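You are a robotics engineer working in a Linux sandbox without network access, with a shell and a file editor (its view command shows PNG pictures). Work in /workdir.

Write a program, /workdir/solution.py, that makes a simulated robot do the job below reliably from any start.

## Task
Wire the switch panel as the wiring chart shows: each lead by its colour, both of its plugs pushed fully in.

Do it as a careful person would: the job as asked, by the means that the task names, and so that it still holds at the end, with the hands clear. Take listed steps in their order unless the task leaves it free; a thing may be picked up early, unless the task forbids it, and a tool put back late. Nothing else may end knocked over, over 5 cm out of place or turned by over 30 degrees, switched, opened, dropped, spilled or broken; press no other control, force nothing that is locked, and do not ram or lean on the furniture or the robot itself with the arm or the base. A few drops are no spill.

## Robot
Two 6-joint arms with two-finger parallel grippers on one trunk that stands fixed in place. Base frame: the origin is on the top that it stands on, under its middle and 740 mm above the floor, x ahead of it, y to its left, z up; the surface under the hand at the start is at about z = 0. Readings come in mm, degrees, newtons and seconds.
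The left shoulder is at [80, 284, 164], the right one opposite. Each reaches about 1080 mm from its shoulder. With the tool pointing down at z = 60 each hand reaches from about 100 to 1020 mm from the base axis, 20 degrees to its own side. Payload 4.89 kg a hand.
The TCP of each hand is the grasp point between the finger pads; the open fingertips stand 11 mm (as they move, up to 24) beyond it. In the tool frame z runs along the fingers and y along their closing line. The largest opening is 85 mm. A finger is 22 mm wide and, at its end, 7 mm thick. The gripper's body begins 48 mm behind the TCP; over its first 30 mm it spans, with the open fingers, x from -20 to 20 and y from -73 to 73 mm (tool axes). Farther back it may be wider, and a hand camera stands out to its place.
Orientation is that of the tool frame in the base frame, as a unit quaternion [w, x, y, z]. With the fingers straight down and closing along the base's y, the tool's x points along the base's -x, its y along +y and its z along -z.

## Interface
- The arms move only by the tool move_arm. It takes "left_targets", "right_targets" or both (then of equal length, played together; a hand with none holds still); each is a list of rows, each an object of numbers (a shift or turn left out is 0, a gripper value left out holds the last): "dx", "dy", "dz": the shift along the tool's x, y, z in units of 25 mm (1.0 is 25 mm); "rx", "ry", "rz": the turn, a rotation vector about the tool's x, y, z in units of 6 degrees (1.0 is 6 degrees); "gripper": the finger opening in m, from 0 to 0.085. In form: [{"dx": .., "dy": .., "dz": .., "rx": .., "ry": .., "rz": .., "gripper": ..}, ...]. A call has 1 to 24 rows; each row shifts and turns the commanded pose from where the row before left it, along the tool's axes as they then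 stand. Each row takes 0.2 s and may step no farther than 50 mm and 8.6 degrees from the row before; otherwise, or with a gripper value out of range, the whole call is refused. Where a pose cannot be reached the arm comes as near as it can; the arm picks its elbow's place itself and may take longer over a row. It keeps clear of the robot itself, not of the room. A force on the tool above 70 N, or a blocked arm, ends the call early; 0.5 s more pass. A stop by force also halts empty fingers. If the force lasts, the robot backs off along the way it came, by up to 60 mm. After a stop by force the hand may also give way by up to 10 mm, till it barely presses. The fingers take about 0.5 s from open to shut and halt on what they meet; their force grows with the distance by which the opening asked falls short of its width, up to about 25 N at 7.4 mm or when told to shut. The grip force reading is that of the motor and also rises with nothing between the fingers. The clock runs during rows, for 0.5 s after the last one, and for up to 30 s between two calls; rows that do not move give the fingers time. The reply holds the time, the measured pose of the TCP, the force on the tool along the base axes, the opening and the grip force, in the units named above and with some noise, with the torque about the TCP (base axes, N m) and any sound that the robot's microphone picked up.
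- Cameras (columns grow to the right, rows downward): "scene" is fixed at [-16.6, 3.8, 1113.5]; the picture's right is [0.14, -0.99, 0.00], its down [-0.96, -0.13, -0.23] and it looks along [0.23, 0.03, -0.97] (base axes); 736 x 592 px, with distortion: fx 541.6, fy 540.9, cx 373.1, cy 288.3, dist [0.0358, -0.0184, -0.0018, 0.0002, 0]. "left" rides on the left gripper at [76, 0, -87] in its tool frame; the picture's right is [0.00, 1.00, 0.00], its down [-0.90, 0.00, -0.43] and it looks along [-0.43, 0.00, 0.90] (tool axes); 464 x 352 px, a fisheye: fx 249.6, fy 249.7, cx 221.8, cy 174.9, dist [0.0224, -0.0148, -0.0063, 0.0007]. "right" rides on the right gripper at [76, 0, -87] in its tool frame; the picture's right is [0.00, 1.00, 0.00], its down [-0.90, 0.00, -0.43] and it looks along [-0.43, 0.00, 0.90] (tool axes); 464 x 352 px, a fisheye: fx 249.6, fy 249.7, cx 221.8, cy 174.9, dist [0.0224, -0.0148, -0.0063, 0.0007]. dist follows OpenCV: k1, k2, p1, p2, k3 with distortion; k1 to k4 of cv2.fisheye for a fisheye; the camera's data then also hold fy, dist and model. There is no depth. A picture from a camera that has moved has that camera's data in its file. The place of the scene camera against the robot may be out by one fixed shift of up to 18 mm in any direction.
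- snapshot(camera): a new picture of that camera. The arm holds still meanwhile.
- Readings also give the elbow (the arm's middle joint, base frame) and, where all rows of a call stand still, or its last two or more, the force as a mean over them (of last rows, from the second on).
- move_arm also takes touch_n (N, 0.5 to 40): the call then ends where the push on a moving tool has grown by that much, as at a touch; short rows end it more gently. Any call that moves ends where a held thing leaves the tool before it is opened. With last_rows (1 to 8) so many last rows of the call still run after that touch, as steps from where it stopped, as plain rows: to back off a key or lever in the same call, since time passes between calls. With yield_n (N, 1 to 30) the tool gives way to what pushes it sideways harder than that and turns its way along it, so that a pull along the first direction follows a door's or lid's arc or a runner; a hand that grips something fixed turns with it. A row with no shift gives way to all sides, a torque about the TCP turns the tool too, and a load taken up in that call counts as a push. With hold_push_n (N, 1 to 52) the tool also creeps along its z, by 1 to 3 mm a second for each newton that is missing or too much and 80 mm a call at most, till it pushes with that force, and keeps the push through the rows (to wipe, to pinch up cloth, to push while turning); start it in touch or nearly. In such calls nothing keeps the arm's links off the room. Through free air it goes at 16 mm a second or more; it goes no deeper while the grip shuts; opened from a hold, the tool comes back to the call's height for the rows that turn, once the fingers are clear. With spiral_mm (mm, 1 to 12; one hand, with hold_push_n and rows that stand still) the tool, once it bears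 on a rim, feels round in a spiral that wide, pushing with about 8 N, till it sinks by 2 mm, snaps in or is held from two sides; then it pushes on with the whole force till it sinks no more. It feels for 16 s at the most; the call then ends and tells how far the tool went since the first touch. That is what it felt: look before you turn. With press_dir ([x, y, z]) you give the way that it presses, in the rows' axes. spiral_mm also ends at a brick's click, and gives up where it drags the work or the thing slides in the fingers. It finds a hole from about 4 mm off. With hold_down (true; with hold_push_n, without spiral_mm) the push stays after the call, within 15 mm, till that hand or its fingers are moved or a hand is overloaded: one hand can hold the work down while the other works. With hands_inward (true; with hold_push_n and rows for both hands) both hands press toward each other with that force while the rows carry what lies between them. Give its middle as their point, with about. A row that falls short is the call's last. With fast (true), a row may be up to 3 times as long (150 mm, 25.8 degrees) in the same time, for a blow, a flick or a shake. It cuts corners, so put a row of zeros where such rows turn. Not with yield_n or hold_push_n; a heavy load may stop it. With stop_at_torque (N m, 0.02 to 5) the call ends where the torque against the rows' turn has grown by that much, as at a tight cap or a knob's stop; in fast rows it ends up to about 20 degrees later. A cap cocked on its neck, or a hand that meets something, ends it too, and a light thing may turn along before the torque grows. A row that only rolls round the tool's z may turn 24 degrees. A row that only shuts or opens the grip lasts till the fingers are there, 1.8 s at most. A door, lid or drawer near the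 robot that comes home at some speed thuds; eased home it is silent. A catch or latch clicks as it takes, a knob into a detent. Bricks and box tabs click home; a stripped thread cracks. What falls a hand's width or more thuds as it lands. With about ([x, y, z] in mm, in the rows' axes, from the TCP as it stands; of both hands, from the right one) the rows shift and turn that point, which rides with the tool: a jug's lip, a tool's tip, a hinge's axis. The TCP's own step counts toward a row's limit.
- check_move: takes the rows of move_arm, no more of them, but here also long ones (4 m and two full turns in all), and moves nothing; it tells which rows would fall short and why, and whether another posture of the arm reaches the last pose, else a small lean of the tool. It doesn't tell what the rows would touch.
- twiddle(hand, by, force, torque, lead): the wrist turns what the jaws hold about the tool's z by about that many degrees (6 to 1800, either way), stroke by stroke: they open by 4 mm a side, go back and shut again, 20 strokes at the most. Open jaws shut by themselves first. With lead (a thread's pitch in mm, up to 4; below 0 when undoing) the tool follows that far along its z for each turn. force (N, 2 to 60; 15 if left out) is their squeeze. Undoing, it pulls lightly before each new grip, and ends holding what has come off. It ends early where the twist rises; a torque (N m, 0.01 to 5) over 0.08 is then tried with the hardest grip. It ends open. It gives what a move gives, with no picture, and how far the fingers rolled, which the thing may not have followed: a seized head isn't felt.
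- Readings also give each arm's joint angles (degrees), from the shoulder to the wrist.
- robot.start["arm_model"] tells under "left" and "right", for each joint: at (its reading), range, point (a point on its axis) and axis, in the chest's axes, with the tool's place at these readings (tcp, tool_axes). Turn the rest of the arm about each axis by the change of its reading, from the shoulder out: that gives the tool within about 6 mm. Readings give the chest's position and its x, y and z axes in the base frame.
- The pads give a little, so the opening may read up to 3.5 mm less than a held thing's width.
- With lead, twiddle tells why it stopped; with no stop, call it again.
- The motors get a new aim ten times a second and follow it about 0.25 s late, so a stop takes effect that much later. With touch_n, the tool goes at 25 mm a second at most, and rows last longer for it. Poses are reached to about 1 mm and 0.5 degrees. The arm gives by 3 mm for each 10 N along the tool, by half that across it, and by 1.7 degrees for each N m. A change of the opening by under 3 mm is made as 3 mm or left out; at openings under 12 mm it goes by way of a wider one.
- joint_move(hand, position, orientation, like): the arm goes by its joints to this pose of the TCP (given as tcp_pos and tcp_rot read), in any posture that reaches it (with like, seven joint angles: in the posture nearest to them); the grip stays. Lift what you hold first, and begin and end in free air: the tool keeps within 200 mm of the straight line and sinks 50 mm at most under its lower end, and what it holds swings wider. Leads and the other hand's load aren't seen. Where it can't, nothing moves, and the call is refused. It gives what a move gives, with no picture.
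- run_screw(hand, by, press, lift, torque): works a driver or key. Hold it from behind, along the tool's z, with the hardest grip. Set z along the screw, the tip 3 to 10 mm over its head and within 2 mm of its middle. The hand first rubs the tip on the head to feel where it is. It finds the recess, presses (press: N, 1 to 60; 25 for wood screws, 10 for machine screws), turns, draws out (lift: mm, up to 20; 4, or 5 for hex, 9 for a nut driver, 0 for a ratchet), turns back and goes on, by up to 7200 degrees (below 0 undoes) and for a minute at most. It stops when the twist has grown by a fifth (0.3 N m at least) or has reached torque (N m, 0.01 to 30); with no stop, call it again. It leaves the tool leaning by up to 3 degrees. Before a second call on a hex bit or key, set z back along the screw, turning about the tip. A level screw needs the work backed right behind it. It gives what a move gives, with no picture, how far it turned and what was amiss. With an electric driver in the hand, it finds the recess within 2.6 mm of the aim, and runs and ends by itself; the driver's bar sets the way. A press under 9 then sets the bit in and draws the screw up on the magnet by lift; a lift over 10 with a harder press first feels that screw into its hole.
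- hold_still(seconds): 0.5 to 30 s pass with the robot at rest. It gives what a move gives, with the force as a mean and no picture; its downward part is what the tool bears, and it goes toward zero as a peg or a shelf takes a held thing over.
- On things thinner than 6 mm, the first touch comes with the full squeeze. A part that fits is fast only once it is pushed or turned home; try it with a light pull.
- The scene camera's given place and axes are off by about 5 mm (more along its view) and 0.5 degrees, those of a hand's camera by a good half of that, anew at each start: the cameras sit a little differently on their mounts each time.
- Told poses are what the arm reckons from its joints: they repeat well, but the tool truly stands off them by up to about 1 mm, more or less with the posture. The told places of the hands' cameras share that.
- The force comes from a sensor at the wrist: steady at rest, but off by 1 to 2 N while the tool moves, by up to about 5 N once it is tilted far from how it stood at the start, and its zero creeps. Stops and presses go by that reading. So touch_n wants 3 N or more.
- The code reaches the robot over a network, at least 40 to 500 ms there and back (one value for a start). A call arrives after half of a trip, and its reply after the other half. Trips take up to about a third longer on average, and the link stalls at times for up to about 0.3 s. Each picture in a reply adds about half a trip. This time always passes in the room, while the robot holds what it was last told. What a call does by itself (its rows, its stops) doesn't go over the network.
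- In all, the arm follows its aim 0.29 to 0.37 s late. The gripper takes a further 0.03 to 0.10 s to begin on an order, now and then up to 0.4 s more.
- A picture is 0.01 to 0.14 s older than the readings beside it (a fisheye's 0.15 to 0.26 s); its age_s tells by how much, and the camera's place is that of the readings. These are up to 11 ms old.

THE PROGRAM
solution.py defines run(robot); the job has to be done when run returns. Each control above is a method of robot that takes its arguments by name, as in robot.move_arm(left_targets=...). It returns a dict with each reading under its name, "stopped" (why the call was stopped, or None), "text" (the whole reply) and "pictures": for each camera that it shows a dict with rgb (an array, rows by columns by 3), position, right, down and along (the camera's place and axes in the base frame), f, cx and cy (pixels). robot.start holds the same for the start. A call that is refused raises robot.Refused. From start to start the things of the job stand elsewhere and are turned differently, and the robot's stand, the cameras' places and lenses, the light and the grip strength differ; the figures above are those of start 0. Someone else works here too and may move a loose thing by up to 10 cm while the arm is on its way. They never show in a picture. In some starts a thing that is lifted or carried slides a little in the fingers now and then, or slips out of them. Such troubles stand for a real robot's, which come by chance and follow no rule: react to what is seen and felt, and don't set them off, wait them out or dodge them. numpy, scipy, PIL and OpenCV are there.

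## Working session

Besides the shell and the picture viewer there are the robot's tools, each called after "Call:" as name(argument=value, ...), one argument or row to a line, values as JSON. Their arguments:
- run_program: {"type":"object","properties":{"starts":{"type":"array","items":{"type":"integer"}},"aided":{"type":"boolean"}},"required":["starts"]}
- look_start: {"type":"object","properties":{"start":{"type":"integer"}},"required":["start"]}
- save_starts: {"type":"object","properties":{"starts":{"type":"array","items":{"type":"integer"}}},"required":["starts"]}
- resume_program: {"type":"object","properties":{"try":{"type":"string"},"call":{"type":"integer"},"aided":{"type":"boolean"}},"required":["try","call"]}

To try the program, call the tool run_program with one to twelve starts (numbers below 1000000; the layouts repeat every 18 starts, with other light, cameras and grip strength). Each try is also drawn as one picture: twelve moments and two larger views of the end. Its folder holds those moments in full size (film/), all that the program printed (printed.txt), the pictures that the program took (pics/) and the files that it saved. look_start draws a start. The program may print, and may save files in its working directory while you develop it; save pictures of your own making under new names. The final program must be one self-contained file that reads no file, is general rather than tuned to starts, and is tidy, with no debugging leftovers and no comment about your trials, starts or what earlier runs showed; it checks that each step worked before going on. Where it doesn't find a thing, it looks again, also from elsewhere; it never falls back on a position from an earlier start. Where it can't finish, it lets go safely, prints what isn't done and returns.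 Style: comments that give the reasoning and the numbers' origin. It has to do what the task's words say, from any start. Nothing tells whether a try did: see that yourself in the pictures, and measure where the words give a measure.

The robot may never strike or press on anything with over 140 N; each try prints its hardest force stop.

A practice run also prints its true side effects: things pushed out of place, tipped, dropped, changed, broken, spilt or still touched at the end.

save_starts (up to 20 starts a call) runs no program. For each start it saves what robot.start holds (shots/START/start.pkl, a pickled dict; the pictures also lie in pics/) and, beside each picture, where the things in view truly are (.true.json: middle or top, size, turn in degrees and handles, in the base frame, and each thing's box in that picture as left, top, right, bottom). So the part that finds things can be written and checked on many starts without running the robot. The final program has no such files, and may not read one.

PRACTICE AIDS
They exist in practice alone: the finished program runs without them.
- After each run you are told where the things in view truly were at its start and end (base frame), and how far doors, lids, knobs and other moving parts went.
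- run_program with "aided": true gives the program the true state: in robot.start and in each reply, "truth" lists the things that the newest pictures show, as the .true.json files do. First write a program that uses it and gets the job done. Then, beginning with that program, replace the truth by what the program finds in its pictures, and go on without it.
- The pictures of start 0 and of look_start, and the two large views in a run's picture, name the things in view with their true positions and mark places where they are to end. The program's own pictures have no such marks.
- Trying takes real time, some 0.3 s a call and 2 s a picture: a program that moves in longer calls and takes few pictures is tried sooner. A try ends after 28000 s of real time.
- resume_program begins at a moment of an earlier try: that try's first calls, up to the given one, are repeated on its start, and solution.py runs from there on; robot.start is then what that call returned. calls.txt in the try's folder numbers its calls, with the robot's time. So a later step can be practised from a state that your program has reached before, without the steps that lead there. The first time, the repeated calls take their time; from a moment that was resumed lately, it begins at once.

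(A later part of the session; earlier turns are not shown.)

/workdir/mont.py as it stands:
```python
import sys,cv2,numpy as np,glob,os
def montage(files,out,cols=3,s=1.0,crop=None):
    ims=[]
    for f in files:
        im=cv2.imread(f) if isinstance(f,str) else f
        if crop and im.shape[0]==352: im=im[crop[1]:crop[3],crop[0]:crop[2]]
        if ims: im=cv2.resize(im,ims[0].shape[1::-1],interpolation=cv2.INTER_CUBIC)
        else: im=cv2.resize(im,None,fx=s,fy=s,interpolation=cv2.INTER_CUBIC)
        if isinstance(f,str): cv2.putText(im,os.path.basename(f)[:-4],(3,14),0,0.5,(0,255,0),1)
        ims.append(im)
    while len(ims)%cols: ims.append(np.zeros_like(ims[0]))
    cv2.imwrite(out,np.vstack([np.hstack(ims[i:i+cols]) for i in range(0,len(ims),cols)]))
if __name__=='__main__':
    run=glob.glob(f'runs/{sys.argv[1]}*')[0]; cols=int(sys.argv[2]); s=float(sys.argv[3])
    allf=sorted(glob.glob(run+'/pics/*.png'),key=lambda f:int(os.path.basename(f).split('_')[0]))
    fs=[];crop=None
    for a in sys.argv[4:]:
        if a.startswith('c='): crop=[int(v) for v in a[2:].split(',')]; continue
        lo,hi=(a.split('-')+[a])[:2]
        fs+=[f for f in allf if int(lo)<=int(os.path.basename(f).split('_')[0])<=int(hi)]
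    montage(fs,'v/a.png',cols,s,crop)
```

View /workdir/v/a.png

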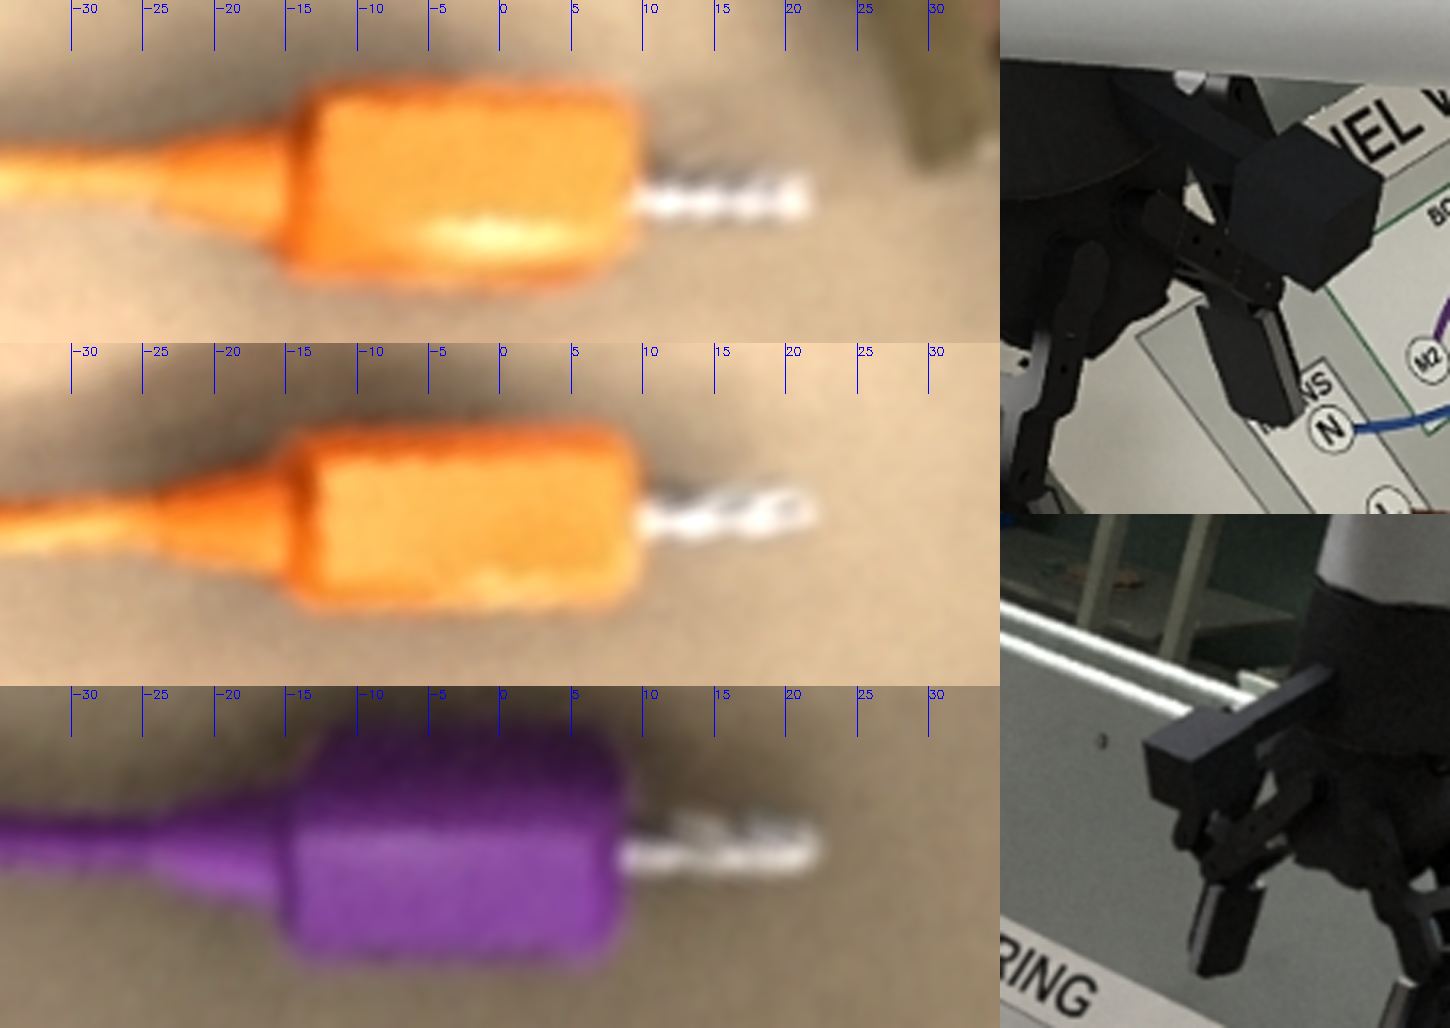

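```bash
cd /workdir; cat > exp_base.py <<'EOF'
import numpy as np, pickle, time
from scipy.spatial.transform import Rotation as Rot
np.set_printoptions(precision=1,suppress=True,linewidth=170)
UP=np.array([0,0,1.])
def unit(v): v=np.asarray(v,float); return v/np.linalg.norm(v)
def pose(r,h):
    q=r[h+'_tcp_rot']; return np.array(r[h+'_tcp_pos'],float), Rot.from_quat([q[1],q[2],q[3],q[0]]).as_matrix()
def rows(p0,R0,p1,R1,g=None,step=40,ang=8):
    rv=Rot.from_matrix(R0.T@R1).as_rotvec()
    n=max(1,int(np.ceil(max(np.linalg.norm(p1-p0)/step,np.degrees(np.linalg.norm(rv))/ang))))
    out=[]
    for i in range(n):
        R=R0@Rot.from_rotvec(rv*i/n).as_matrix()
        d=R.T@(p1-p0)/n/25; w=np.degrees(rv)/n/6
        row=dict(dx=d[0],dy=d[1],dz=d[2],rx=w[0],ry=w[1],rz=w[2])
        if g is not None: row['gripper']=g/1000
        out.append({k:float(v) for k,v in row.items()})
    return out
DOWN=np.diag([-1.,1,-1])
def frame(az,lean):
    # camera side (tool x) toward az; lean>0: fingers point toward az (camera up)
    a=np.array([np.cos(np.radians(az)),np.sin(np.radians(az)),0]); t=np.radians(lean)
    z=a*np.sin(t)-UP*np.cos(t); x=a*np.cos(t)+UP*np.sin(t)
    return np.array([x,np.cross(z,x),z]).T
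class B:
    def __init__(s,robot): s.robot=robot; s.r=robot.start
    def rep(s,h,tag):
        r=s.r; print(tag,r['time_s'],r['stopped'],r[h+'_tcp_pos'],'F',r[h+'_ft_force'],'T',r[h+'_wrist_torque'],'w',r[h+'_gripper_width'],r[h+'_gripper_force'],[l for l in r['text'].split('\n') if not l.startswith(('left_','right_','chest','time_s','left joints','right joints'))])
    def go(s,h,p,R=None,g=None,step=40,ang=8,**kw):
        p0,R0=pose(s.r,h); R=R0 if R is None else R
        rs=rows(p0,R0,np.array(p,float),R,g,step,ang)
        for i in range(0,len(rs),24):
            s.r=s.robot.move_arm(**{h+'_targets':rs[i:i+24]},**kw); s.rep(h,'go %s'%np.array(p,float))
    def grip(s,h,g):
        s.r=s.robot.move_arm(**{h+'_targets':[{'gripper':g/1000}]}); s.rep(h,'grip')
    def snap(s,*hs):
        for h in hs: r=s.robot.snapshot(camera=h)
        return r
    def look(s,h,target,dist,az,lean,g=None):
        R=frame(az,lean); al=R@np.array([-0.3,0,0.954])
        s.go(h,np.array(target)-al*dist-R@np.array([76,0,-87]),R,g)
EOF
cat exp_base.py > solution.py; cat >> solution.py <<'EOF'
def run(robot):
    b=B(robot); h='right'
    b.go('left',[380,250,266]); b.look('left',[350,-170,50],270,-100,70)
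    b.go(h,[390,-250,270])
    az=100.5; R=frame(az,60); a=unit([-.183,.983,0]); c=np.array([390.8,-296,6.])
    tip=np.array([-11,0,23.5])
    b.go(h,c+a*50+UP*60-R@tip,R,12)
    b.go(h,c+a*50+UP*0-R@tip,R)
    b.go(h,c+a*50-UP*10-R@tip,R,step=0.7,touch_n=3)
    p,Rr=pose(b.r,h); print('corner',p+Rr@tip)
    b.go(h,c+a*50+UP*30-R@tip,R,30)
    G=c-a*1-UP*4.7-R@tip
    b.go(h,G+UP*30,R); b.snap(h)
    b.go(h,G,R,step=5); b.snap(h)
    b.grip(h,0); b.snap(h)
    p,Rr=pose(b.r,h); pin=Rr.T@(c+25*a-p); print('pin',pin,Rr.T@a*100)
    b.go(h,G+UP*60,R,step=15); b.snap(h,'left','scene')
    S=np.array([351.2,-144.1,30]); R2=frame(100,-30)
    b.go(h,S+UP*30-R2@pin,R2,step=15); b.snap(h,'left','scene')
    b.go(h,S+UP*3-R2@pin,R2,step=15); b.snap(h,'left')
    b.go(h,S-UP*14-R2@pin,R2,step=1,touch_n=5); b.snap(h,'left')
    for i in range(12):
        p,_=pose(b.r,h)
        d=R2.T@(-UP*1.5)/25
        b.r=robot.move_arm(right_targets=[dict(dx=d[0],dy=d[1],dz=d[2]),{},{}]); b.rep(h,'push %.1f'%((pose(b.r,h)[0]+R2@pin)[2]-30))
        if b.r['right_ft_force'][2]>35: break
    b.snap(h,'left')
    b.grip(h,24); b.snap(h)
    p,_=pose(b.r,h); b.go(h,p-R2[:,2]*90,R2,step=15); b.snap(h,'left','scene')
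    b.go(h,[390,-250,200],frame(100,0)); b.snap(h,'left','scene')
EOF
```

```text
(no output)
```

Call:
run_program(
  starts=[0],
)

```text
start 0: the program ran to its end; ended at 56 s after 49 calls; force stops 0; side effects: none; picture: runs/003_start0/film.png
truly, at the start (base frame, mm): brown lead middle [98.0, 196.0, 3.0]; brown plug middle [97.0, 110.0, 6.0], turned -73.0 degrees; brown plug middle [139.0, 121.0, 6.0], turned -81.0 degrees; red lead middle [101.0, -234.0, 3.0]; red plug middle [89.0, -149.0, 6.0], turned -97.0 degrees; red plug middle [133.0, -154.0, 6.0], turned -95.0 degrees; blue lead middle [296.0, 257.0, 5.0]; blue plug middle [286.0, 173.0, 6.0], turned -161.0 degrees; blue plug middle [330.0, 181.0, 6.0], turned 1.0 degrees; orange lead middle [266.0, -320.0, 3.0]; orange plug middle [266.0, -234.0, 6.0], turned -111.0 degrees; orange plug middle [309.0, -246.0, 6.0], turned -107.0 degrees; yellow lead middle [291.0, 326.0, 3.0]; yellow plug middle [276.0, 242.0, 6.0], turned -80.0 degrees; yellow plug middle [320.0, 246.0, 6.0], turned -137.0 degrees; purple lead middle [428.0, -370.0, 3.0]
truly, at the end (base frame, mm): brown lead middle [98.0, 196.0, 3.0]; brown plug middle [97.0, 110.0, 6.0], turned -73.0 degrees; brown plug middle [139.0, 121.0, 6.0], turned -81.0 degrees; red lead middle [101.0, -234.0, 3.0]; red plug middle [89.0, -149.0, 6.0], turned -97.0 degrees; red plug middle [133.0, -154.0, 6.0], turned -95.0 degrees; blue lead middle [296.0, 257.0, 5.0]; blue plug middle [286.0, 173.0, 6.0], turned -161.0 degrees; blue plug middle [330.0, 181.0, 6.0], turned 1.0 degrees; orange lead middle [266.0, -320.0, 3.0]; orange plug middle [266.0, -234.0, 6.0], turned -111.0 degrees; orange plug middle [309.0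, -246.0, 6.0], turned -107.0 degrees; yellow lead middle [291.0, 326.0, 3.0]; yellow plug middle [276.0, 242.0, 6.0], turned -80.0 degrees; purple lead middle [449.0, -135.0, 23.0]; purple plug middle [354.0, -145.0, 39.0], turned -67.0 degrees
8, 0.06, 0.06] w 30.1 0.1 []
go [ 393.7 -311.6   52.6] 17.5 None [393.6, -312.0, 51.9] F [-0.1, 1.2, 1.5] T [-0.32, 0.02, -0.01] w 30.1 0.0 []
go [ 393.7 -311.6   22.6] 19.8 None [393.5, -311.5, 22.5] F [-0.1, 0.9, 1.4] T [-0.27, -0.01, -0.01] w 30.1 0.1 []
grip 21.3 None [393.5, -311.7, 22.6] F [-0.8, 0.1, 2.0] T [-0.24, -0.03, -0.1] w 12.1 25.5 []
pin [ 5.9  0.4 43.8] [49.6  0.  86.8]
go [ 393.7 -311.6   82.6] 23.3 None [393.3, -310.8, 82.6] F [-0.3, 0.1, 1.0] T [-0.19, -0.01, -0.08] w 12.1 24.8 []
go [ 347.9 -127.7  100.9] 27.6 None [348.7, -127.9, 101.3] F [0.7, -0.1, 0.0] T [0.01, 0.1, -0.01] w 12.1 24.8 []
go [ 347.9 -127.7   73.9] 29.7 None [348.8, -125.3, 80.5] F [0.1, -2.3, 19.4] T [2.29, 0.38, 0.11] w 12.1 24.6 []
go [ 347.9 -127.7   56.9] 32.2 stopped in row 6 (right hand): the force on the tool changed by as much as was asked (hand on the other arm); the commanded pose now lies on the row's line, as far along as the tool got [348.6, -125.0, 79.0] F [-0.2, -0.6, 1.0] T [0.18, 0.03, 0.08] w 12.1 25.4 ["stopped in row 6 (right hand): the force on the tool changed by as much as was asked (hand on the other arm); the commanded pose now lies on the row's line, as far along as the tool got"]
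push 7.2 34.2 None [348.6, -125.0, 78.1] F [0.5, -0.6, 1.1] T [0.18, 0.1, 0.04] w 12.1 24.2 []
push 5.8 35.7 None [348.5, -124.5, 76.7] F [0.6, -0.5, 3.1] T [0.38, 0.15, 0.03] w 12.1 24.8 []
push 5.4 37.1 None [348.5, -124.2, 76.3] F [0.1, -1.7, 5.3] T [0.48, 0.15, 0.05] w 12.1 24.6 []
push 5.4 38.6 None [348.5, -124.3, 76.3] F [-1.2, -0.2, 9.6] T [0.46, 0.18, 0.05] w 12.1 24.9 []
push 5.3 40.1 None [348.5, -124.1, 76.2] F [-2.1, -5.0, 16.1] T [0.41, 0.19, 0.07] w 12.1 25.1 []
push 5.3 41.6 None [348.6, -124.2, 76.2] F [-2.9, -2.6, 18.7] T [0.43, 0.23, 0.06] w 12.1 25.1 []
push 5.3 43.1 None [348.6, -124.0, 76.2] F [-4.0, -7.2, 25.4] T [0.4, 0.24, 0.08] w 12.1 24.3 []
push 5.4 44.6 None [348.6, -124.1, 76.3] F [-4.1, -8.1, 28.4] T [0.37, 0.27, 0.07] w 12.1 24.8 []
push 5.3 46.0 None [348.8, -124.0, 76.2] F [-4.8, -8.6, 31.3] T [0.35, 0.25, 0.1] w 12.1 25.1 []
push 5.2 47.5 None [349.0, -123.7, 76.1] F [-5.3, -9.5, 37.0] T [0.36, 0.3, 0.14] w 12.1 24.6 []
grip 50.2 None [348.8, -124.1, 76.3] F [0.3, 0.1, 0.3] T [-0.01, 0.06, 0.03] w 23.9 0.0 []
go [341.  -79.8 154.2] 52.7 None [340.8, -78.2, 141.3] F [0.4, -0.5, -0.2] T [0.03, 0.03, 0.02] w 23.9 0.0 []
go [ 390. -250.  200.] 55.4 None [389.2, -250.3, 199.7] F [-0.4, 0.2, -0.2] T [-0.03, -0.04, -0.01] w 23.9 0.2 []
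```

```bash
cd /workdir; head -12 runs/003_start0/printed.txt | cut -c1-260; ls runs/003_start0/pics/*.png | xargs -n1 basename | tr '\n' ' '; python3 mont.py 003 4 1 11-60
```

```text
go [380. 250. 266.] 2.0 None [379.7, 249.8, 266.1] F [0.1, 0.2, -0.1] T [-0.03, 0.05, 0.02] w 85.2 0.1 []
go [377.5 -13.8 113. ] 5.5 None [377.2, -13.8, 113.6] F [-1.3, 1.7, 0.0] T [-0.08, -0.06, 0.21] w 85.2 0.0 []
go [ 390. -250.  270.] 7.4 None [389.9, -250.2, 270.3] F [-0.3, -0.1, -0.5] T [0.02, -0.01, 0.01] w 85.2 0.0 []
go [ 384.4 -261.4   87.3] 10.9 None [384.0, -261.2, 87.1] F [-0.4, 0.2, 1.6] T [-0.27, -0.04, -0.07] w 12.1 0.1 []
go [ 384.4 -261.4   27.3] 12.2 None [384.7, -262.0, 27.9] F [-0.4, 0.2, 1.2] T [-0.21, 0.0, -0.07] w 12.1 0.1 []
go [ 384.4 -261.4   17.3] 15.0 stopped in row 11 (right hand): the force on the tool changed by as much as was asked; the commanded pose now lies on the row's line, as far along as the tool got [384.3, -261.5, 21.8] F [-0.4, 0.1, 1.8] T [-0.23, 0.01, -0.05] w 
corner [ 381.6 -246.9    0.5]
go [ 384.4 -261.4   57.3] 16.2 None [384.5, -261.3, 57.7] F [0.8, 0.7, 1.5] T [-0.28, 0.06, 0.06] w 30.1 0.1 []
go [ 393.7 -311.6   52.6] 17.5 None [393.6, -312.0, 51.9] F [-0.1, 1.2, 1.5] T [-0.32, 0.02, -0.01] w 30.1 0.0 []
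go [ 393.7 -311.6   22.6] 19.8 None [393.5, -311.5, 22.5] F [-0.1, 0.9, 1.4] T [-0.27, -0.01, -0.01] w 30.1 0.1 []
grip 21.3 None [393.5, -311.7, 22.6] F [-0.8, 0.1, 2.0] T [-0.24, -0.03, -0.1] w 12.1 25.5 []
pin [ 5.9  0.4 43.8] [49.6  0.  86.8]
000_left.png 000_right.png 000_scene.png 012_right.png 014_right.png 017_right.png 019_right.png 020_left.png 021_scene.png 023_right.png 024_left.png 025_scene.png 027_right.png 028_left.png 030_right.png 031_left.png 045_right.png 046_left.png 048_right.png 051_right.png 052_left.png 053_scene.png 055_right.png 056_left.png 057_scene.png 
```

View /workdir/v/a.png

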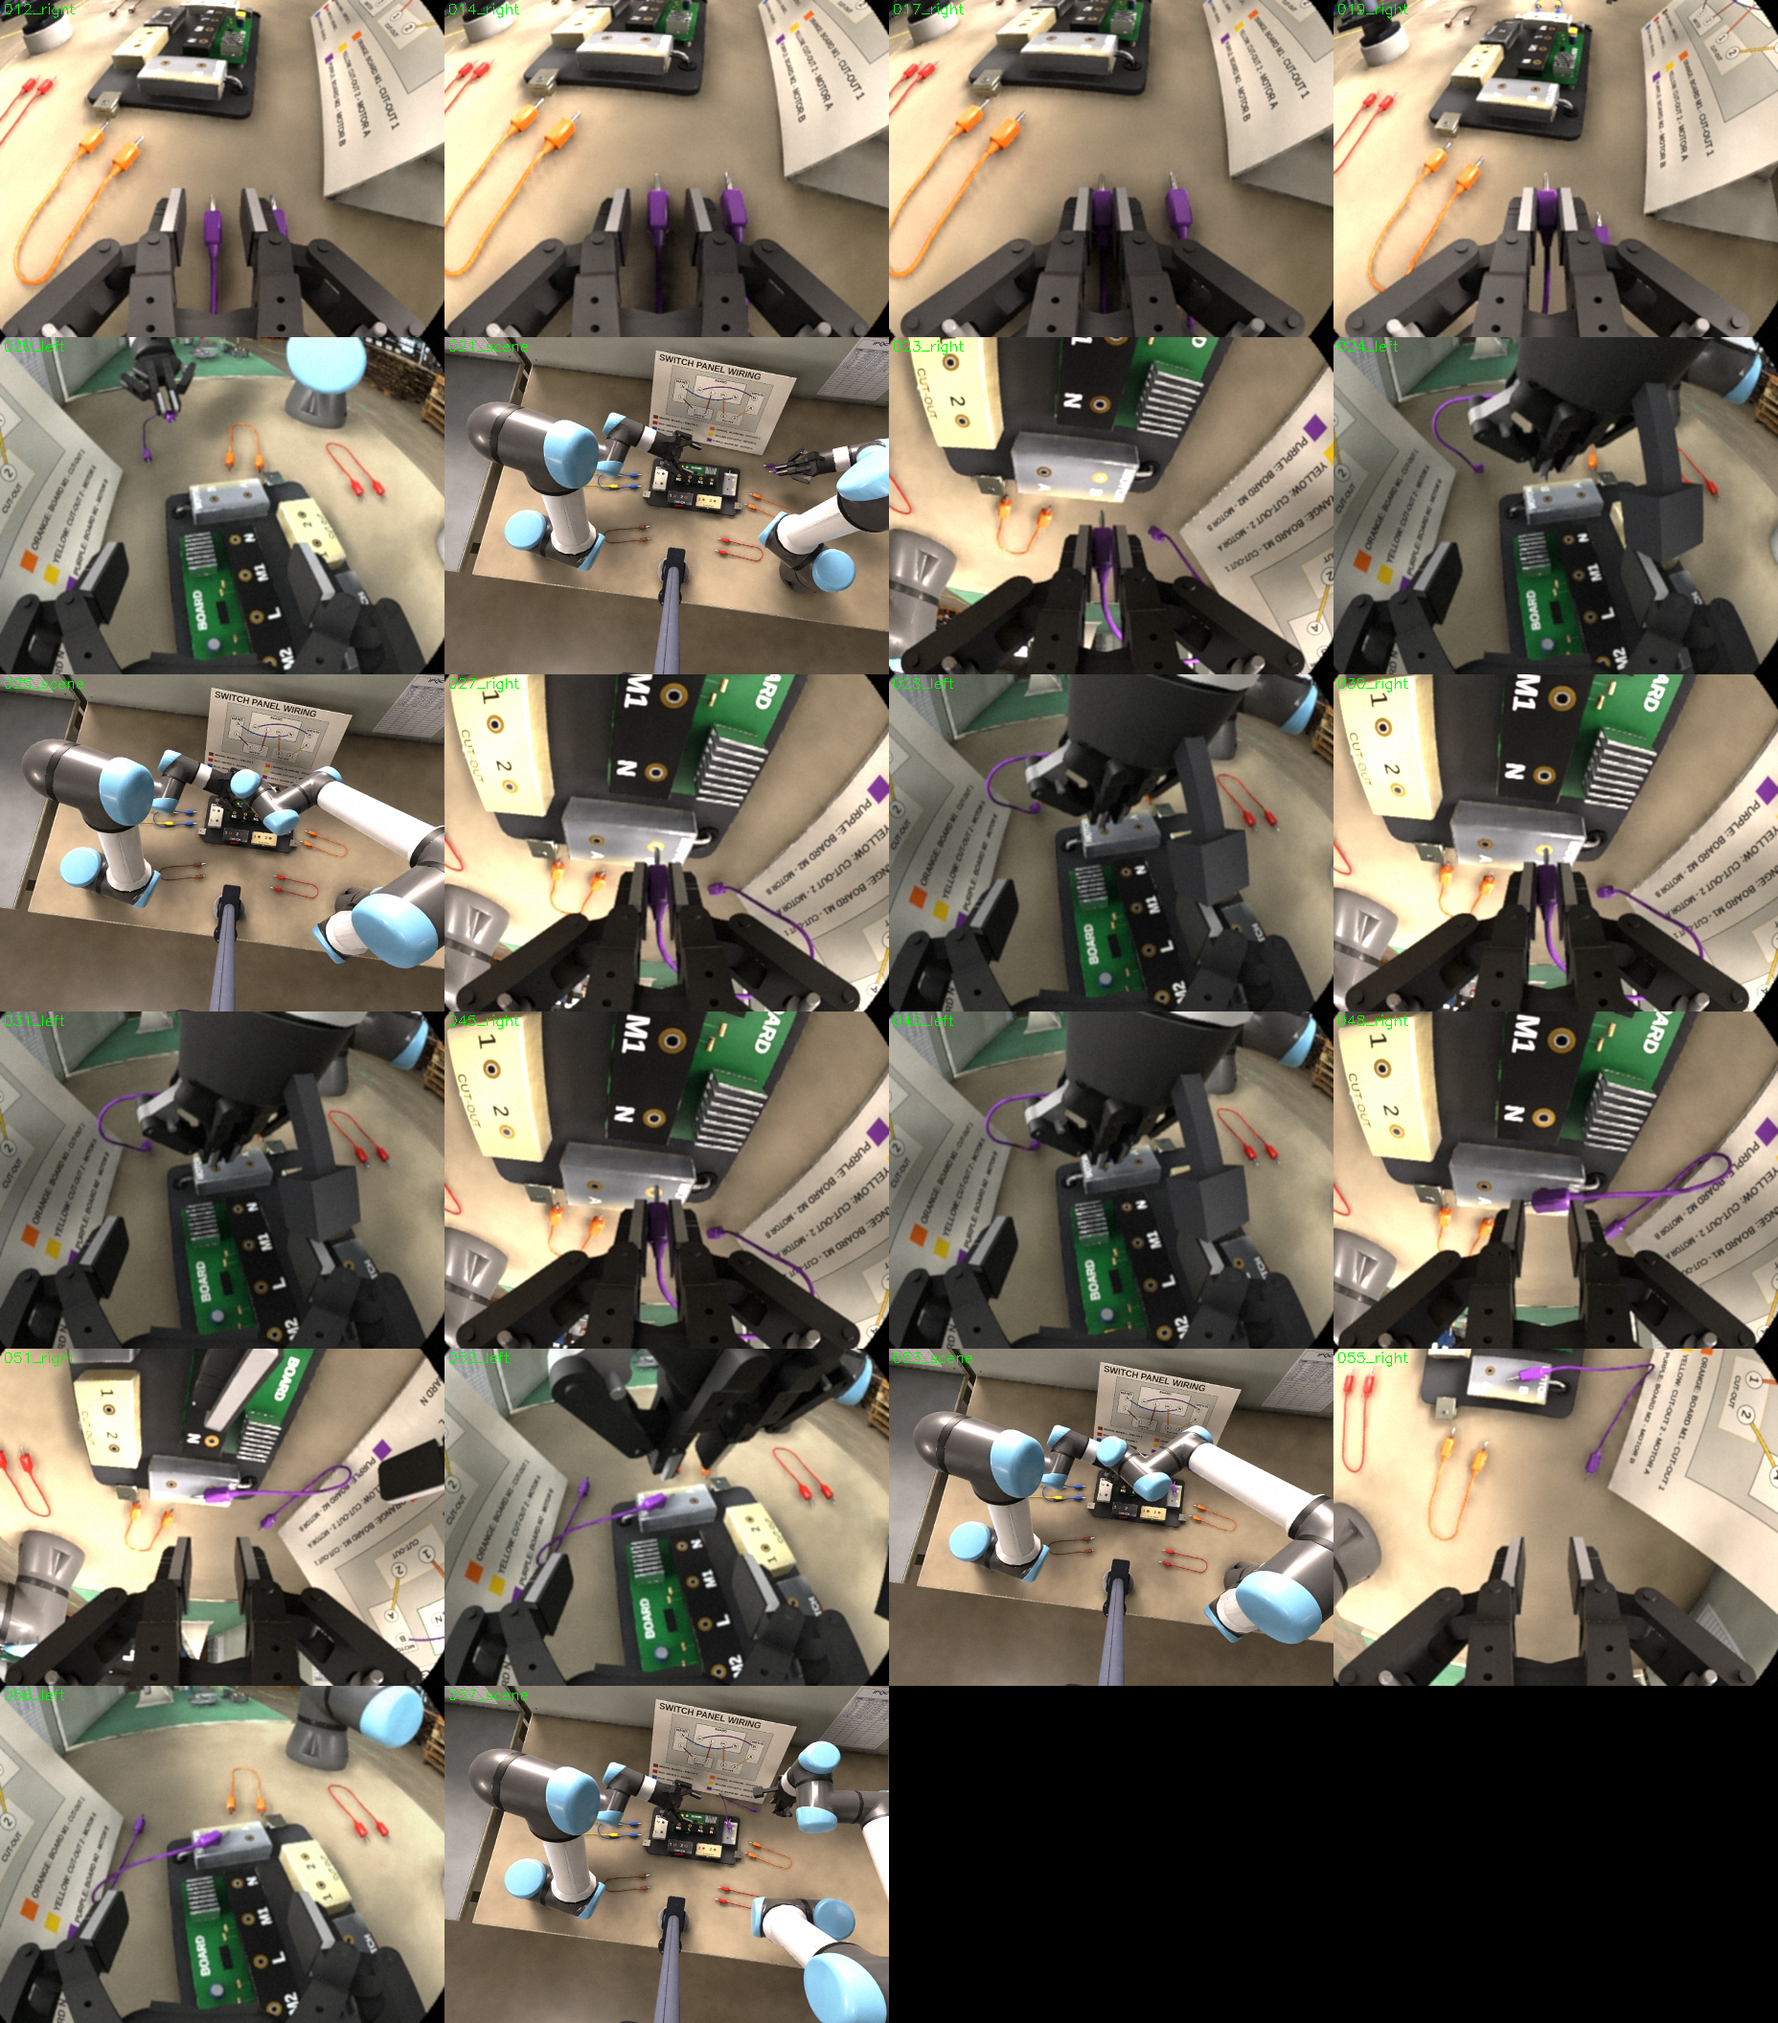

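```bash
cd /workdir; sed -i "s/r\[h+'_tcp_pos'\],'F'/r[h+'_tcp_pos'],r[h+'_tcp_rot'],'F'/" exp_base.py; cat exp_base.py > solution.py; cat >> solution.py <<'EOF'
def run(robot):
    b=B(robot); h='right'
    b.go('left',[380,250,266]); b.look('left',[330,-170,50],340,-75,60)
    b.go(h,[390,-250,270])
    az=100.5; R=frame(az,60); a=unit([-.183,.983,0]); c=np.array([434,-288,6.])
    tip=np.array([-11,0,23.5])
    G=c-a*1-UP*4.7-R@tip
    b.go(h,G+UP*60,R,30)
    b.go(h,G,R,step=5); b.snap(h)
    b.grip(h,0); b.snap(h)
    p,Rr=pose(b.r,h); pin=Rr.T@(c+25*a-p); pin[1]=0; print('pin',pin,Rr.T@a*100)
    b.go(h,G+UP*60,R,step=15)
    S=np.array([351.2,-144.1,30]); R2=frame(100,-30)
    b.go(h,S+UP*30-R2@pin,R2,step=15); b.snap(h,'left','scene')
    b.go(h,S+UP*3-R2@pin,R2,step=15); b.go(h,S+UP*3-R2@pin,R2,step=15); b.snap(h,'left')
    b.go(h,S-UP*14-R2@pin,R2,step=1,touch_n=5); b.snap(h,'left')
    for i in range(22):
        p,_=pose(b.r,h)
        d=R2.T@(-UP*1.5)/25
        b.r=robot.move_arm(right_targets=[dict(dx=d[0],dy=d[1],dz=d[2]),{},{}]); b.rep(h,'push %.1f'%((pose(b.r,h)[0]+R2@pin)[2]-30))
        if b.r['right_ft_force'][2]>35: break
    b.snap(h,'left')
    b.grip(h,24); b.snap(h)
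    p,_=pose(b.r,h); b.go(h,p-R2[:,2]*90,R2,step=15); b.snap(h,'left','scene')
    b.go(h,[390,-250,200],frame(100,0)); b.snap(h,'left','scene')
EOF
```

```text
(no output)
```

Call:
run_program(
  starts=[0],
)

```text
start 0: the program ran to its end; ended at 58 s after 46 calls; force stops 1, the hardest at 99 N; side effects: none; picture: runs/004_start0/film.png
truly, at the start (base frame, mm): brown lead middle [98.0, 196.0, 3.0]; brown plug middle [97.0, 110.0, 6.0], turned -73.0 degrees; brown plug middle [139.0, 121.0, 6.0], turned -81.0 degrees; red lead middle [101.0, -234.0, 3.0]; red plug middle [89.0, -149.0, 6.0], turned -97.0 degrees; red plug middle [133.0, -154.0, 6.0], turned -95.0 degrees; blue lead middle [296.0, 257.0, 5.0]; blue plug middle [286.0, 173.0, 6.0], turned -161.0 degrees; blue plug middle [330.0, 181.0, 6.0], turned 1.0 degrees; orange lead middle [266.0, -320.0, 3.0]; orange plug middle [266.0, -234.0, 6.0], turned -111.0 degrees; orange plug middle [309.0, -246.0, 6.0], turned -107.0 degrees; yellow lead middle [291.0, 326.0, 3.0]; yellow plug middle [276.0, 242.0, 6.0], turned -80.0 degrees; yellow plug middle [320.0, 246.0, 6.0], turned -137.0 degrees; purple lead middle [428.0, -370.0, 3.0]
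truly, at the end (base frame, mm): brown lead middle [98.0, 196.0, 3.0]; brown plug middle [97.0, 110.0, 6.0], turned -73.0 degrees; brown plug middle [139.0, 121.0, 6.0], turned -81.0 degrees; red lead middle [101.0, -234.0, 3.0]; red plug middle [89.0, -149.0, 6.0], turned -97.0 degrees; red plug middle [133.0, -154.0, 6.0], turned -95.0 degrees; blue lead middle [296.0, 257.0, 5.0]; blue plug middle [286.0, 173.0, 6.0], turned -161.0 degrees; orange lead middle [266.0, -320.0, 3.0]; orange plug middle [266.0, -234.0, 6.0], turned -111.0 degrees; orange plug middle [309.0, -246.0, 6.0], turned -107.0 degrees; yellow plug middle [276.0, 242.0, 6.0], turned -80.0 degrees; purple lead middle [314.0, -193.0, 78.0]; purple plug middle [365.0, -254.0, 11.0], turned -85.0 degrees; purple plug middle [351.0, -144.0, 41.0], turned -81.0 degrees; wiring chart middle [587.0, -57.0, 133.0], turned -96.0 degrees
3.1 31.8 None [348.3, -128.1, 67.4] [0.197, 0.621, 0.739, -0.169] F [-0.6, -0.7, 6.1] T [-0.11, 0.14, -0.01] w 12.1 25.4 []
push -4.0 33.3 None [348.3, -128.2, 66.5] [0.197, 0.622, 0.739, -0.168] F [-1.8, 1.0, 9.4] T [-0.07, 0.13, 0.01] w 12.1 24.9 []
push -4.5 34.8 None [348.3, -128.1, 66.0] [0.197, 0.621, 0.739, -0.169] F [-2.1, 1.0, 10.3] T [-0.13, 0.17, -0.02] w 12.1 25.1 []
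push -5.8 36.2 None [348.3, -128.2, 64.7] [0.197, 0.621, 0.739, -0.169] F [-2.6, 0.7, 11.5] T [-0.15, 0.17, -0.02] w 12.1 24.9 []
push -7.8 37.7 None [348.3, -128.3, 62.7] [0.197, 0.621, 0.739, -0.169] F [-2.6, 0.6, 11.5] T [-0.14, 0.16, -0.03] w 12.1 24.3 ['heard: snap']
push -9.1 39.2 None [348.5, -128.3, 61.4] [0.197, 0.621, 0.739, -0.169] F [-2.8, 0.2, 12.0] T [-0.07, 0.13, 0.01] w 12.1 25.0 []
push -9.2 40.6 None [348.5, -128.2, 61.3] [0.198, 0.622, 0.738, -0.17] F [-3.5, 0.1, 14.8] T [-0.18, 0.11, -0.02] w 12.1 24.8 []
push -9.3 42.1 None [348.5, -128.0, 61.2] [0.2, 0.621, 0.738, -0.17] F [-5.0, -1.3, 21.3] T [-0.28, 0.11, -0.04] w 12.1 24.8 []
push -9.3 43.6 None [348.4, -128.0, 61.2] [0.2, 0.621, 0.738, -0.17] F [-5.4, -2.4, 24.7] T [-0.28, 0.13, -0.07] w 12.1 24.9 []
push -9.4 45.1 None [348.4, -128.0, 61.1] [0.201, 0.621, 0.738, -0.171] F [-5.8, -3.3, 27.8] T [-0.28, 0.15, -0.09] w 12.1 24.9 []
push -9.5 46.6 None [348.4, -127.9, 61.0] [0.202, 0.621, 0.738, -0.172] F [-7.0, -4.1, 33.5] T [-0.45, 0.13, -0.09] w 12.1 24.6 []
push -10.3 48.0 None [348.1, -127.7, 60.2] [0.203, 0.62, 0.737, -0.173] F [-7.2, -4.5, 34.9] T [-0.47, 0.13, -0.1] w 12.1 24.7 []
push -11.7 49.5 None [348.4, -127.6, 58.8] [0.202, 0.622, 0.737, -0.172] F [-7.3, -3.5, 35.4] T [-0.5, 0.07, -0.14] w 12.1 25.1 []
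grip 52.2 None [348.3, -127.6, 58.8] [0.202, 0.622, 0.737, -0.171] F [0.0, 0.3, 0.3] T [-0.03, 0.03, 0.04] w 23.9 0.0 []
go [340.5 -83.3 136.7] 54.7 None [340.6, -88.5, 123.2] [0.199, 0.616, 0.743, -0.17] F [-0.7, -6.6, -8.6] T [-0.63, -0.17, 0.28] w 23.9 0.1 []
go [ 390. -250.  200.] 56.8 stopped in row 3 (left hand): the force on the tool passed its limit at 99 N (the readings are from after the stop) (hand on the other arm); the commanded pose is now the measured one [347.9, -115.5, 134.6] [0.217, 0.609, 0.742, -0.18] F [0.9, 0.8, -0.6] T [-0.08, 0.12, -0.02] w 23.9 0.1 ['stops so far: 1, the hardest at 99 N', 'stopped in row 3 (left hand): the force on the tool passed its limit at 99 N (the readings are from after the stop) (hand on the other arm); the commanded pose is now the measured one']
```

```bash
cd /workdir; sed -n 8,17p runs/004_start0/printed.txt | cut -c1-220; ls runs/004_start0/pics/*.png | xargs -n1 basename | tr '\n' ' '; python3 mont.py 004 4 0.9 17-51
```

```text
go [ 436.9 -303.6   82.6] 18.4 None [436.6, -303.2, 82.2] [-0.384, 0.554, 0.666, 0.321] F [-0.6, 0.8, 1.0] T [-0.23, -0.04, -0.09] w 12.1 24.6 []
go [ 348.4 -128.1  100.5] 22.1 None [348.3, -127.8, 100.4] [0.2, 0.62, 0.74, -0.167] F [0.2, 0.6, 0.5] T [-0.05, 0.04, 0.01] w 12.1 24.8 []
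go [ 348.4 -128.1   73.5] 24.2 None [347.9, -128.3, 73.3] [0.2, 0.62, 0.741, -0.166] F [0.7, 0.9, 0.0] T [0.0, 0.05, 0.01] w 12.1 24.5 []
go [ 348.4 -128.1   73.5] 25.3 None [347.9, -128.3, 73.4] [0.2, 0.62, 0.741, -0.166] F [0.5, 1.6, 0.0] T [0.04, 0.1, 0.0] w 12.1 24.3 []
go [ 348.4 -128.1   56.5] 28.3 stopped in row 9 (right hand): the force on the tool changed by as much as was asked; the commanded pose now lies on the row's line, as far along as the tool got [348.3, -128.3, 67.5] [0.19
push -3.0 30.3 None [348.3, -128.2, 67.5] [0.197, 0.621, 0.739, -0.168] F [-0.2, -0.1, 3.6] T [-0.07, 0.1, 0.01] w 12.1 24.9 []
push -3.1 31.8 None [348.3, -128.1, 67.4] [0.197, 0.621, 0.739, -0.169] F [-0.6, -0.7, 6.1] T [-0.11, 0.14, -0.01] w 12.1 25.4 []
push -4.0 33.3 None [348.3, -128.2, 66.5] [0.197, 0.622, 0.739, -0.168] F [-1.8, 1.0, 9.4] T [-0.07, 0.13, 0.01] w 12.1 24.9 []
push -4.5 34.8 None [348.3, -128.1, 66.0] [0.197, 0.621, 0.739, -0.169] F [-2.1, 1.0, 10.3] T [-0.13, 0.17, -0.02] w 12.1 25.1 []
push -5.8 36.2 None [348.3, -128.2, 64.7] [0.197, 0.621, 0.739, -0.169] F [-2.6, 0.7, 11.5] T [-0.15, 0.17, -0.02] w 12.1 24.9 []
000_left.png 000_right.png 000_scene.png 008_right.png 011_right.png 015_right.png 016_left.png 017_scene.png 020_right.png 021_left.png 024_right.png 025_left.png 043_right.png 044_left.png 047_right.png 049_right.png 050_left.png 051_scene.png 053_right.png 054_left.png 055_scene.png 
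```

View /workdir/v/a.png

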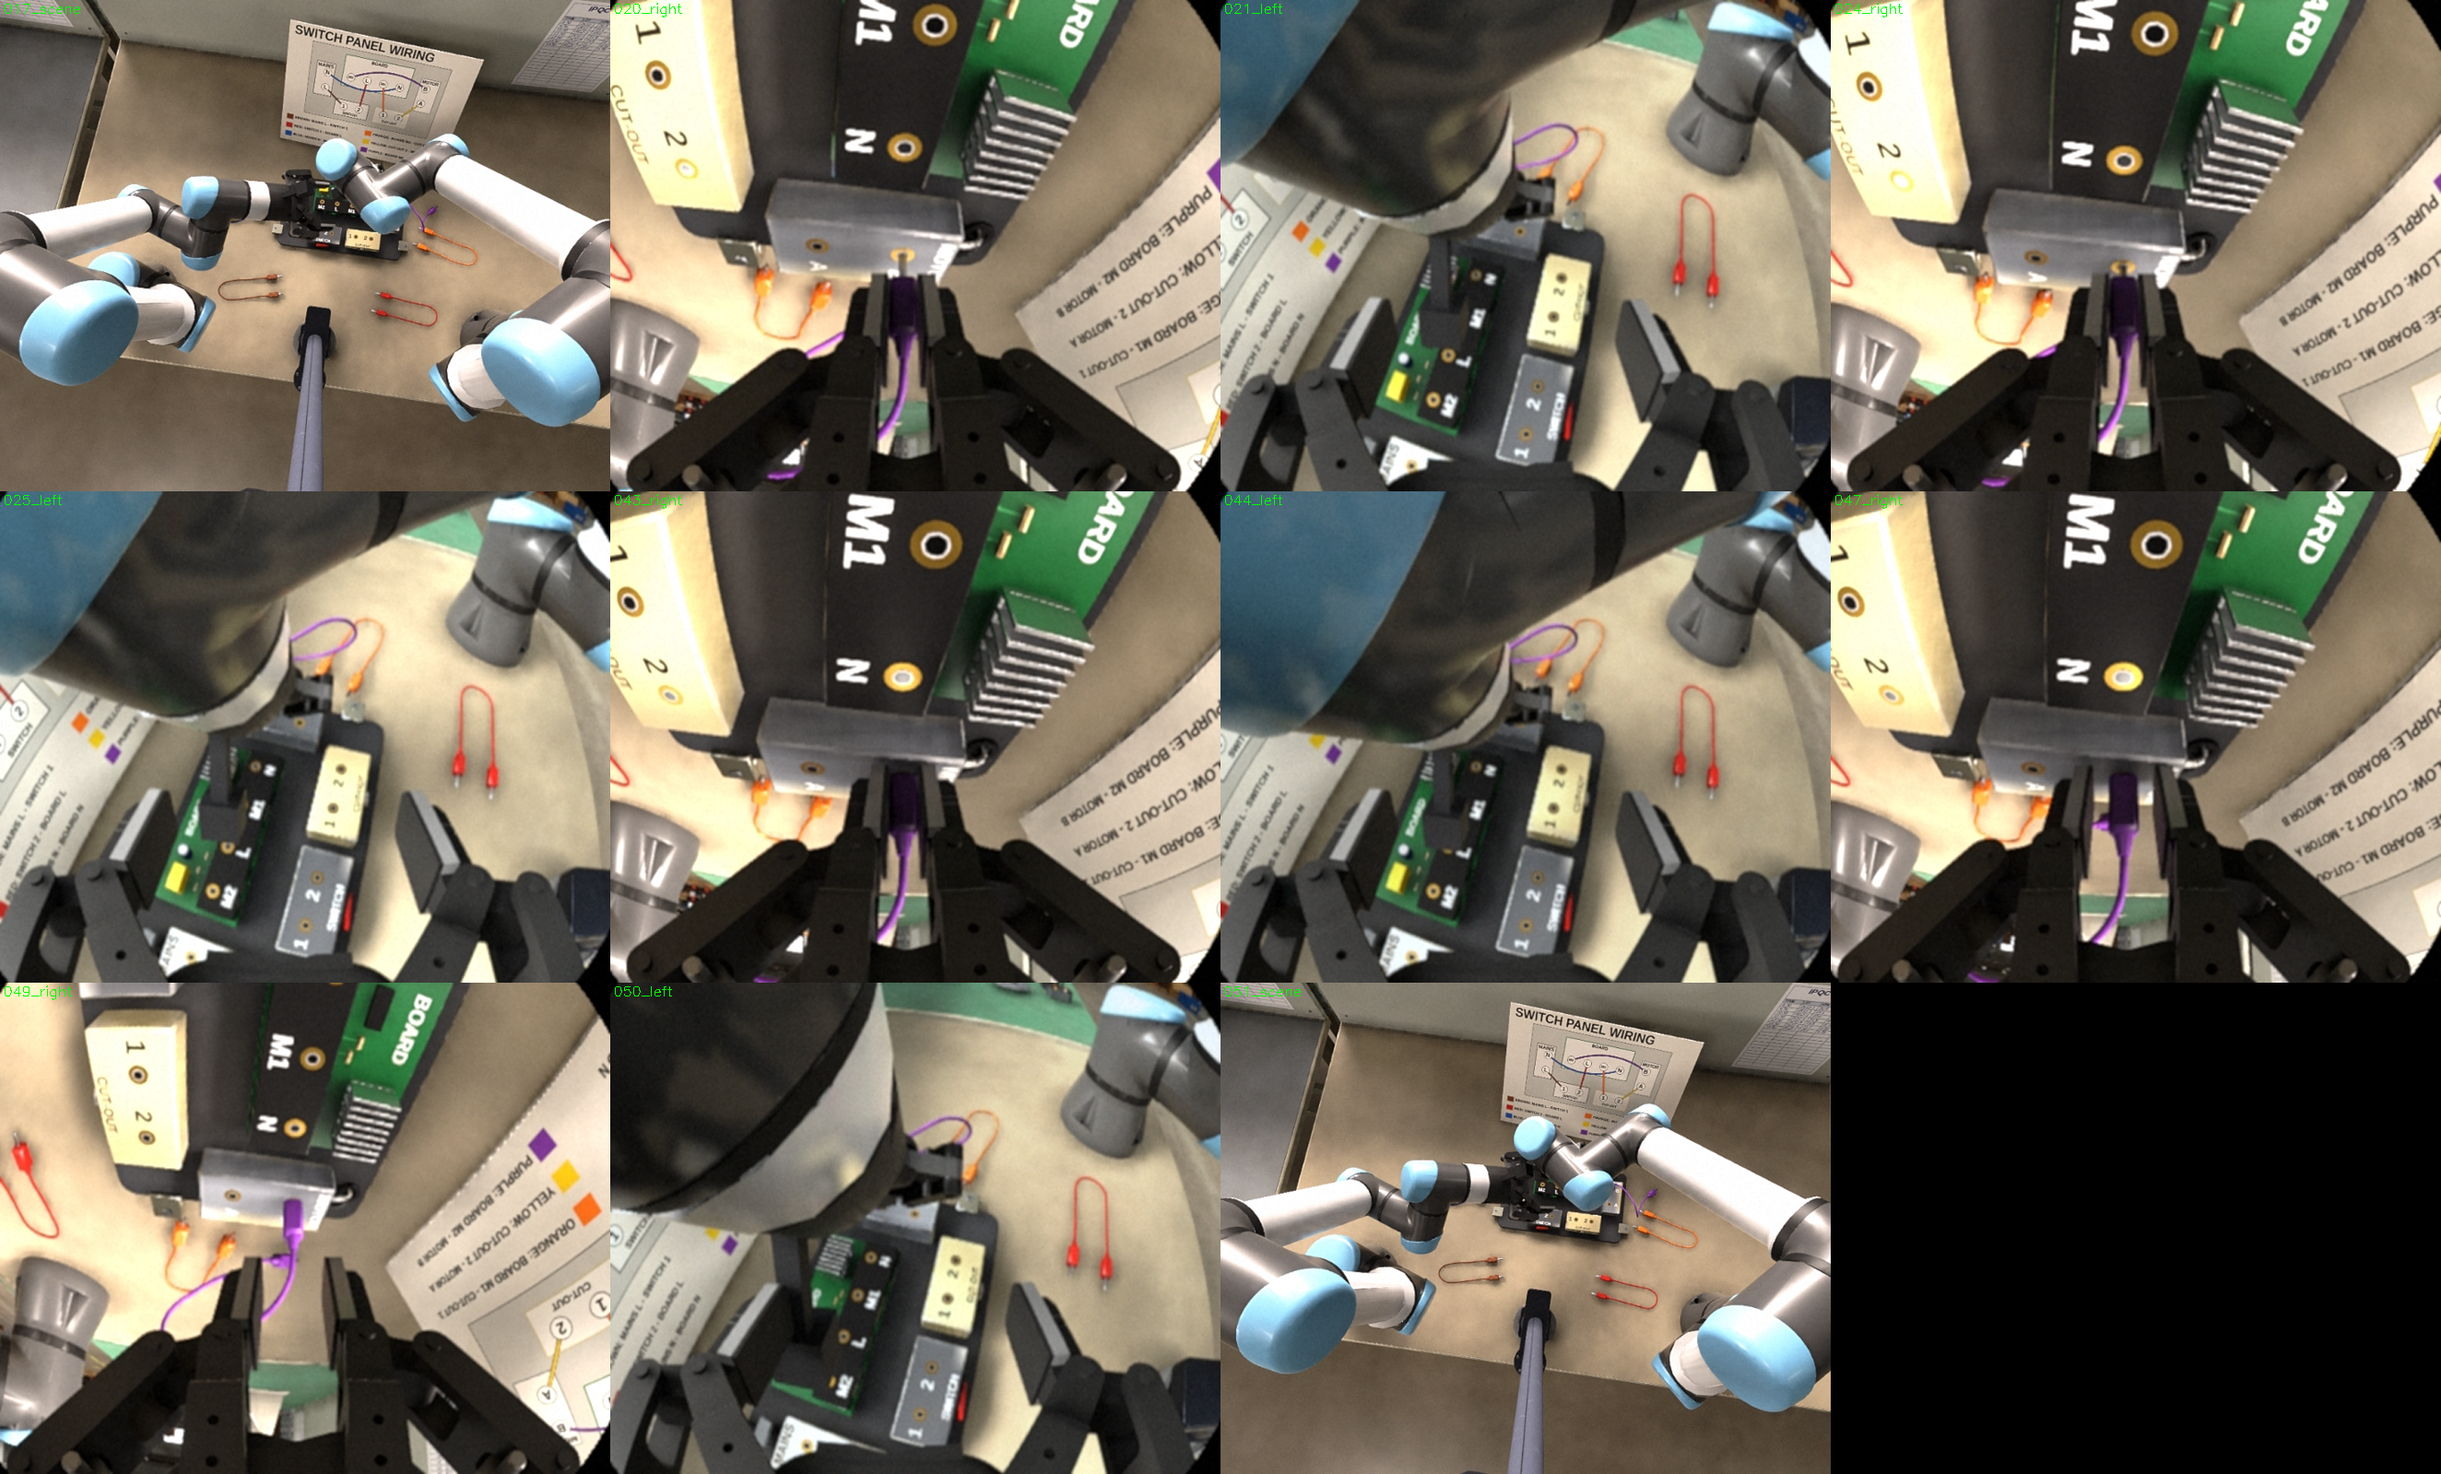

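```bash
cd /workdir; python3 - <<'EOF'
import re
s=open('mont.py').read()
s=s.replace("else: im=cv2.resize(im,None,fx=s,fy=s,interpolation=cv2.INTER_CUBIC)","else:\n            k=s*(352/592 if im.shape[0]==592 else 1); im=cv2.resize(im,None,fx=k,fy=k,interpolation=cv2.INTER_CUBIC if k>=1 else cv2.INTER_AREA)")
open('mont.py','w').write(s)
EOF
cat exp_base.py > solution.py; cat >> solution.py <<'EOF'
def run(robot):
    b=B(robot); h='right'
    def tr(r): print('   ',b.r['time_s'],[(t['centre'],t.get('tilt')) for t in r['truth'] if t['name']=='orange plug'])
    b.go('left',[380,250,300]); b.go('left',[330,20,230],frame(90,-25),30)
    b.go(h,[390,-250,270])
    a=unit([6,20,0]); az=73.3; R=frame(az+180,0); c=np.array([309,-246,6.])-a
    G=c+UP*(23.5-4.5)
    b.go(h,G+UP*60,R,30)
    b.go(h,G,R,step=10)
    b.grip(h,0)
    b.go(h,G+UP*330,R,step=20)
    for i in range(8):
        tr(b.snap('left')); b.r=robot.hold_still(seconds=0.5); tr(b.r)
    b.snap('right','scene')
    b.go(h,[330,-200,350],frame(180,0),step=20)
    for i in range(10):
        b.r=robot.hold_still(seconds=0.6); tr(b.r)
    tr(b.snap('right','left'))
    b.go(h,[330,-200,350],frame(180,50),step=20)
    for i in range(6):
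        b.r=robot.hold_still(seconds=0.6); tr(b.r)
    tr(b.snap('right','left'))
    b.go(h,[330,-200,350],frame(180,-30),step=20)
    for i in range(6):
        b.r=robot.hold_still(seconds=0.6); tr(b.r)
    tr(b.snap('right','left'))
    for k in (60,-60):
        b.go(h,[330,-200,350],Rot.from_euler('x',k,degrees=True).as_matrix()@frame(180,0),step=20)
        b.r=robot.hold_still(seconds=3)
        tr(b.snap('right','left'))
        break
EOF
```

```text
(no output)
```

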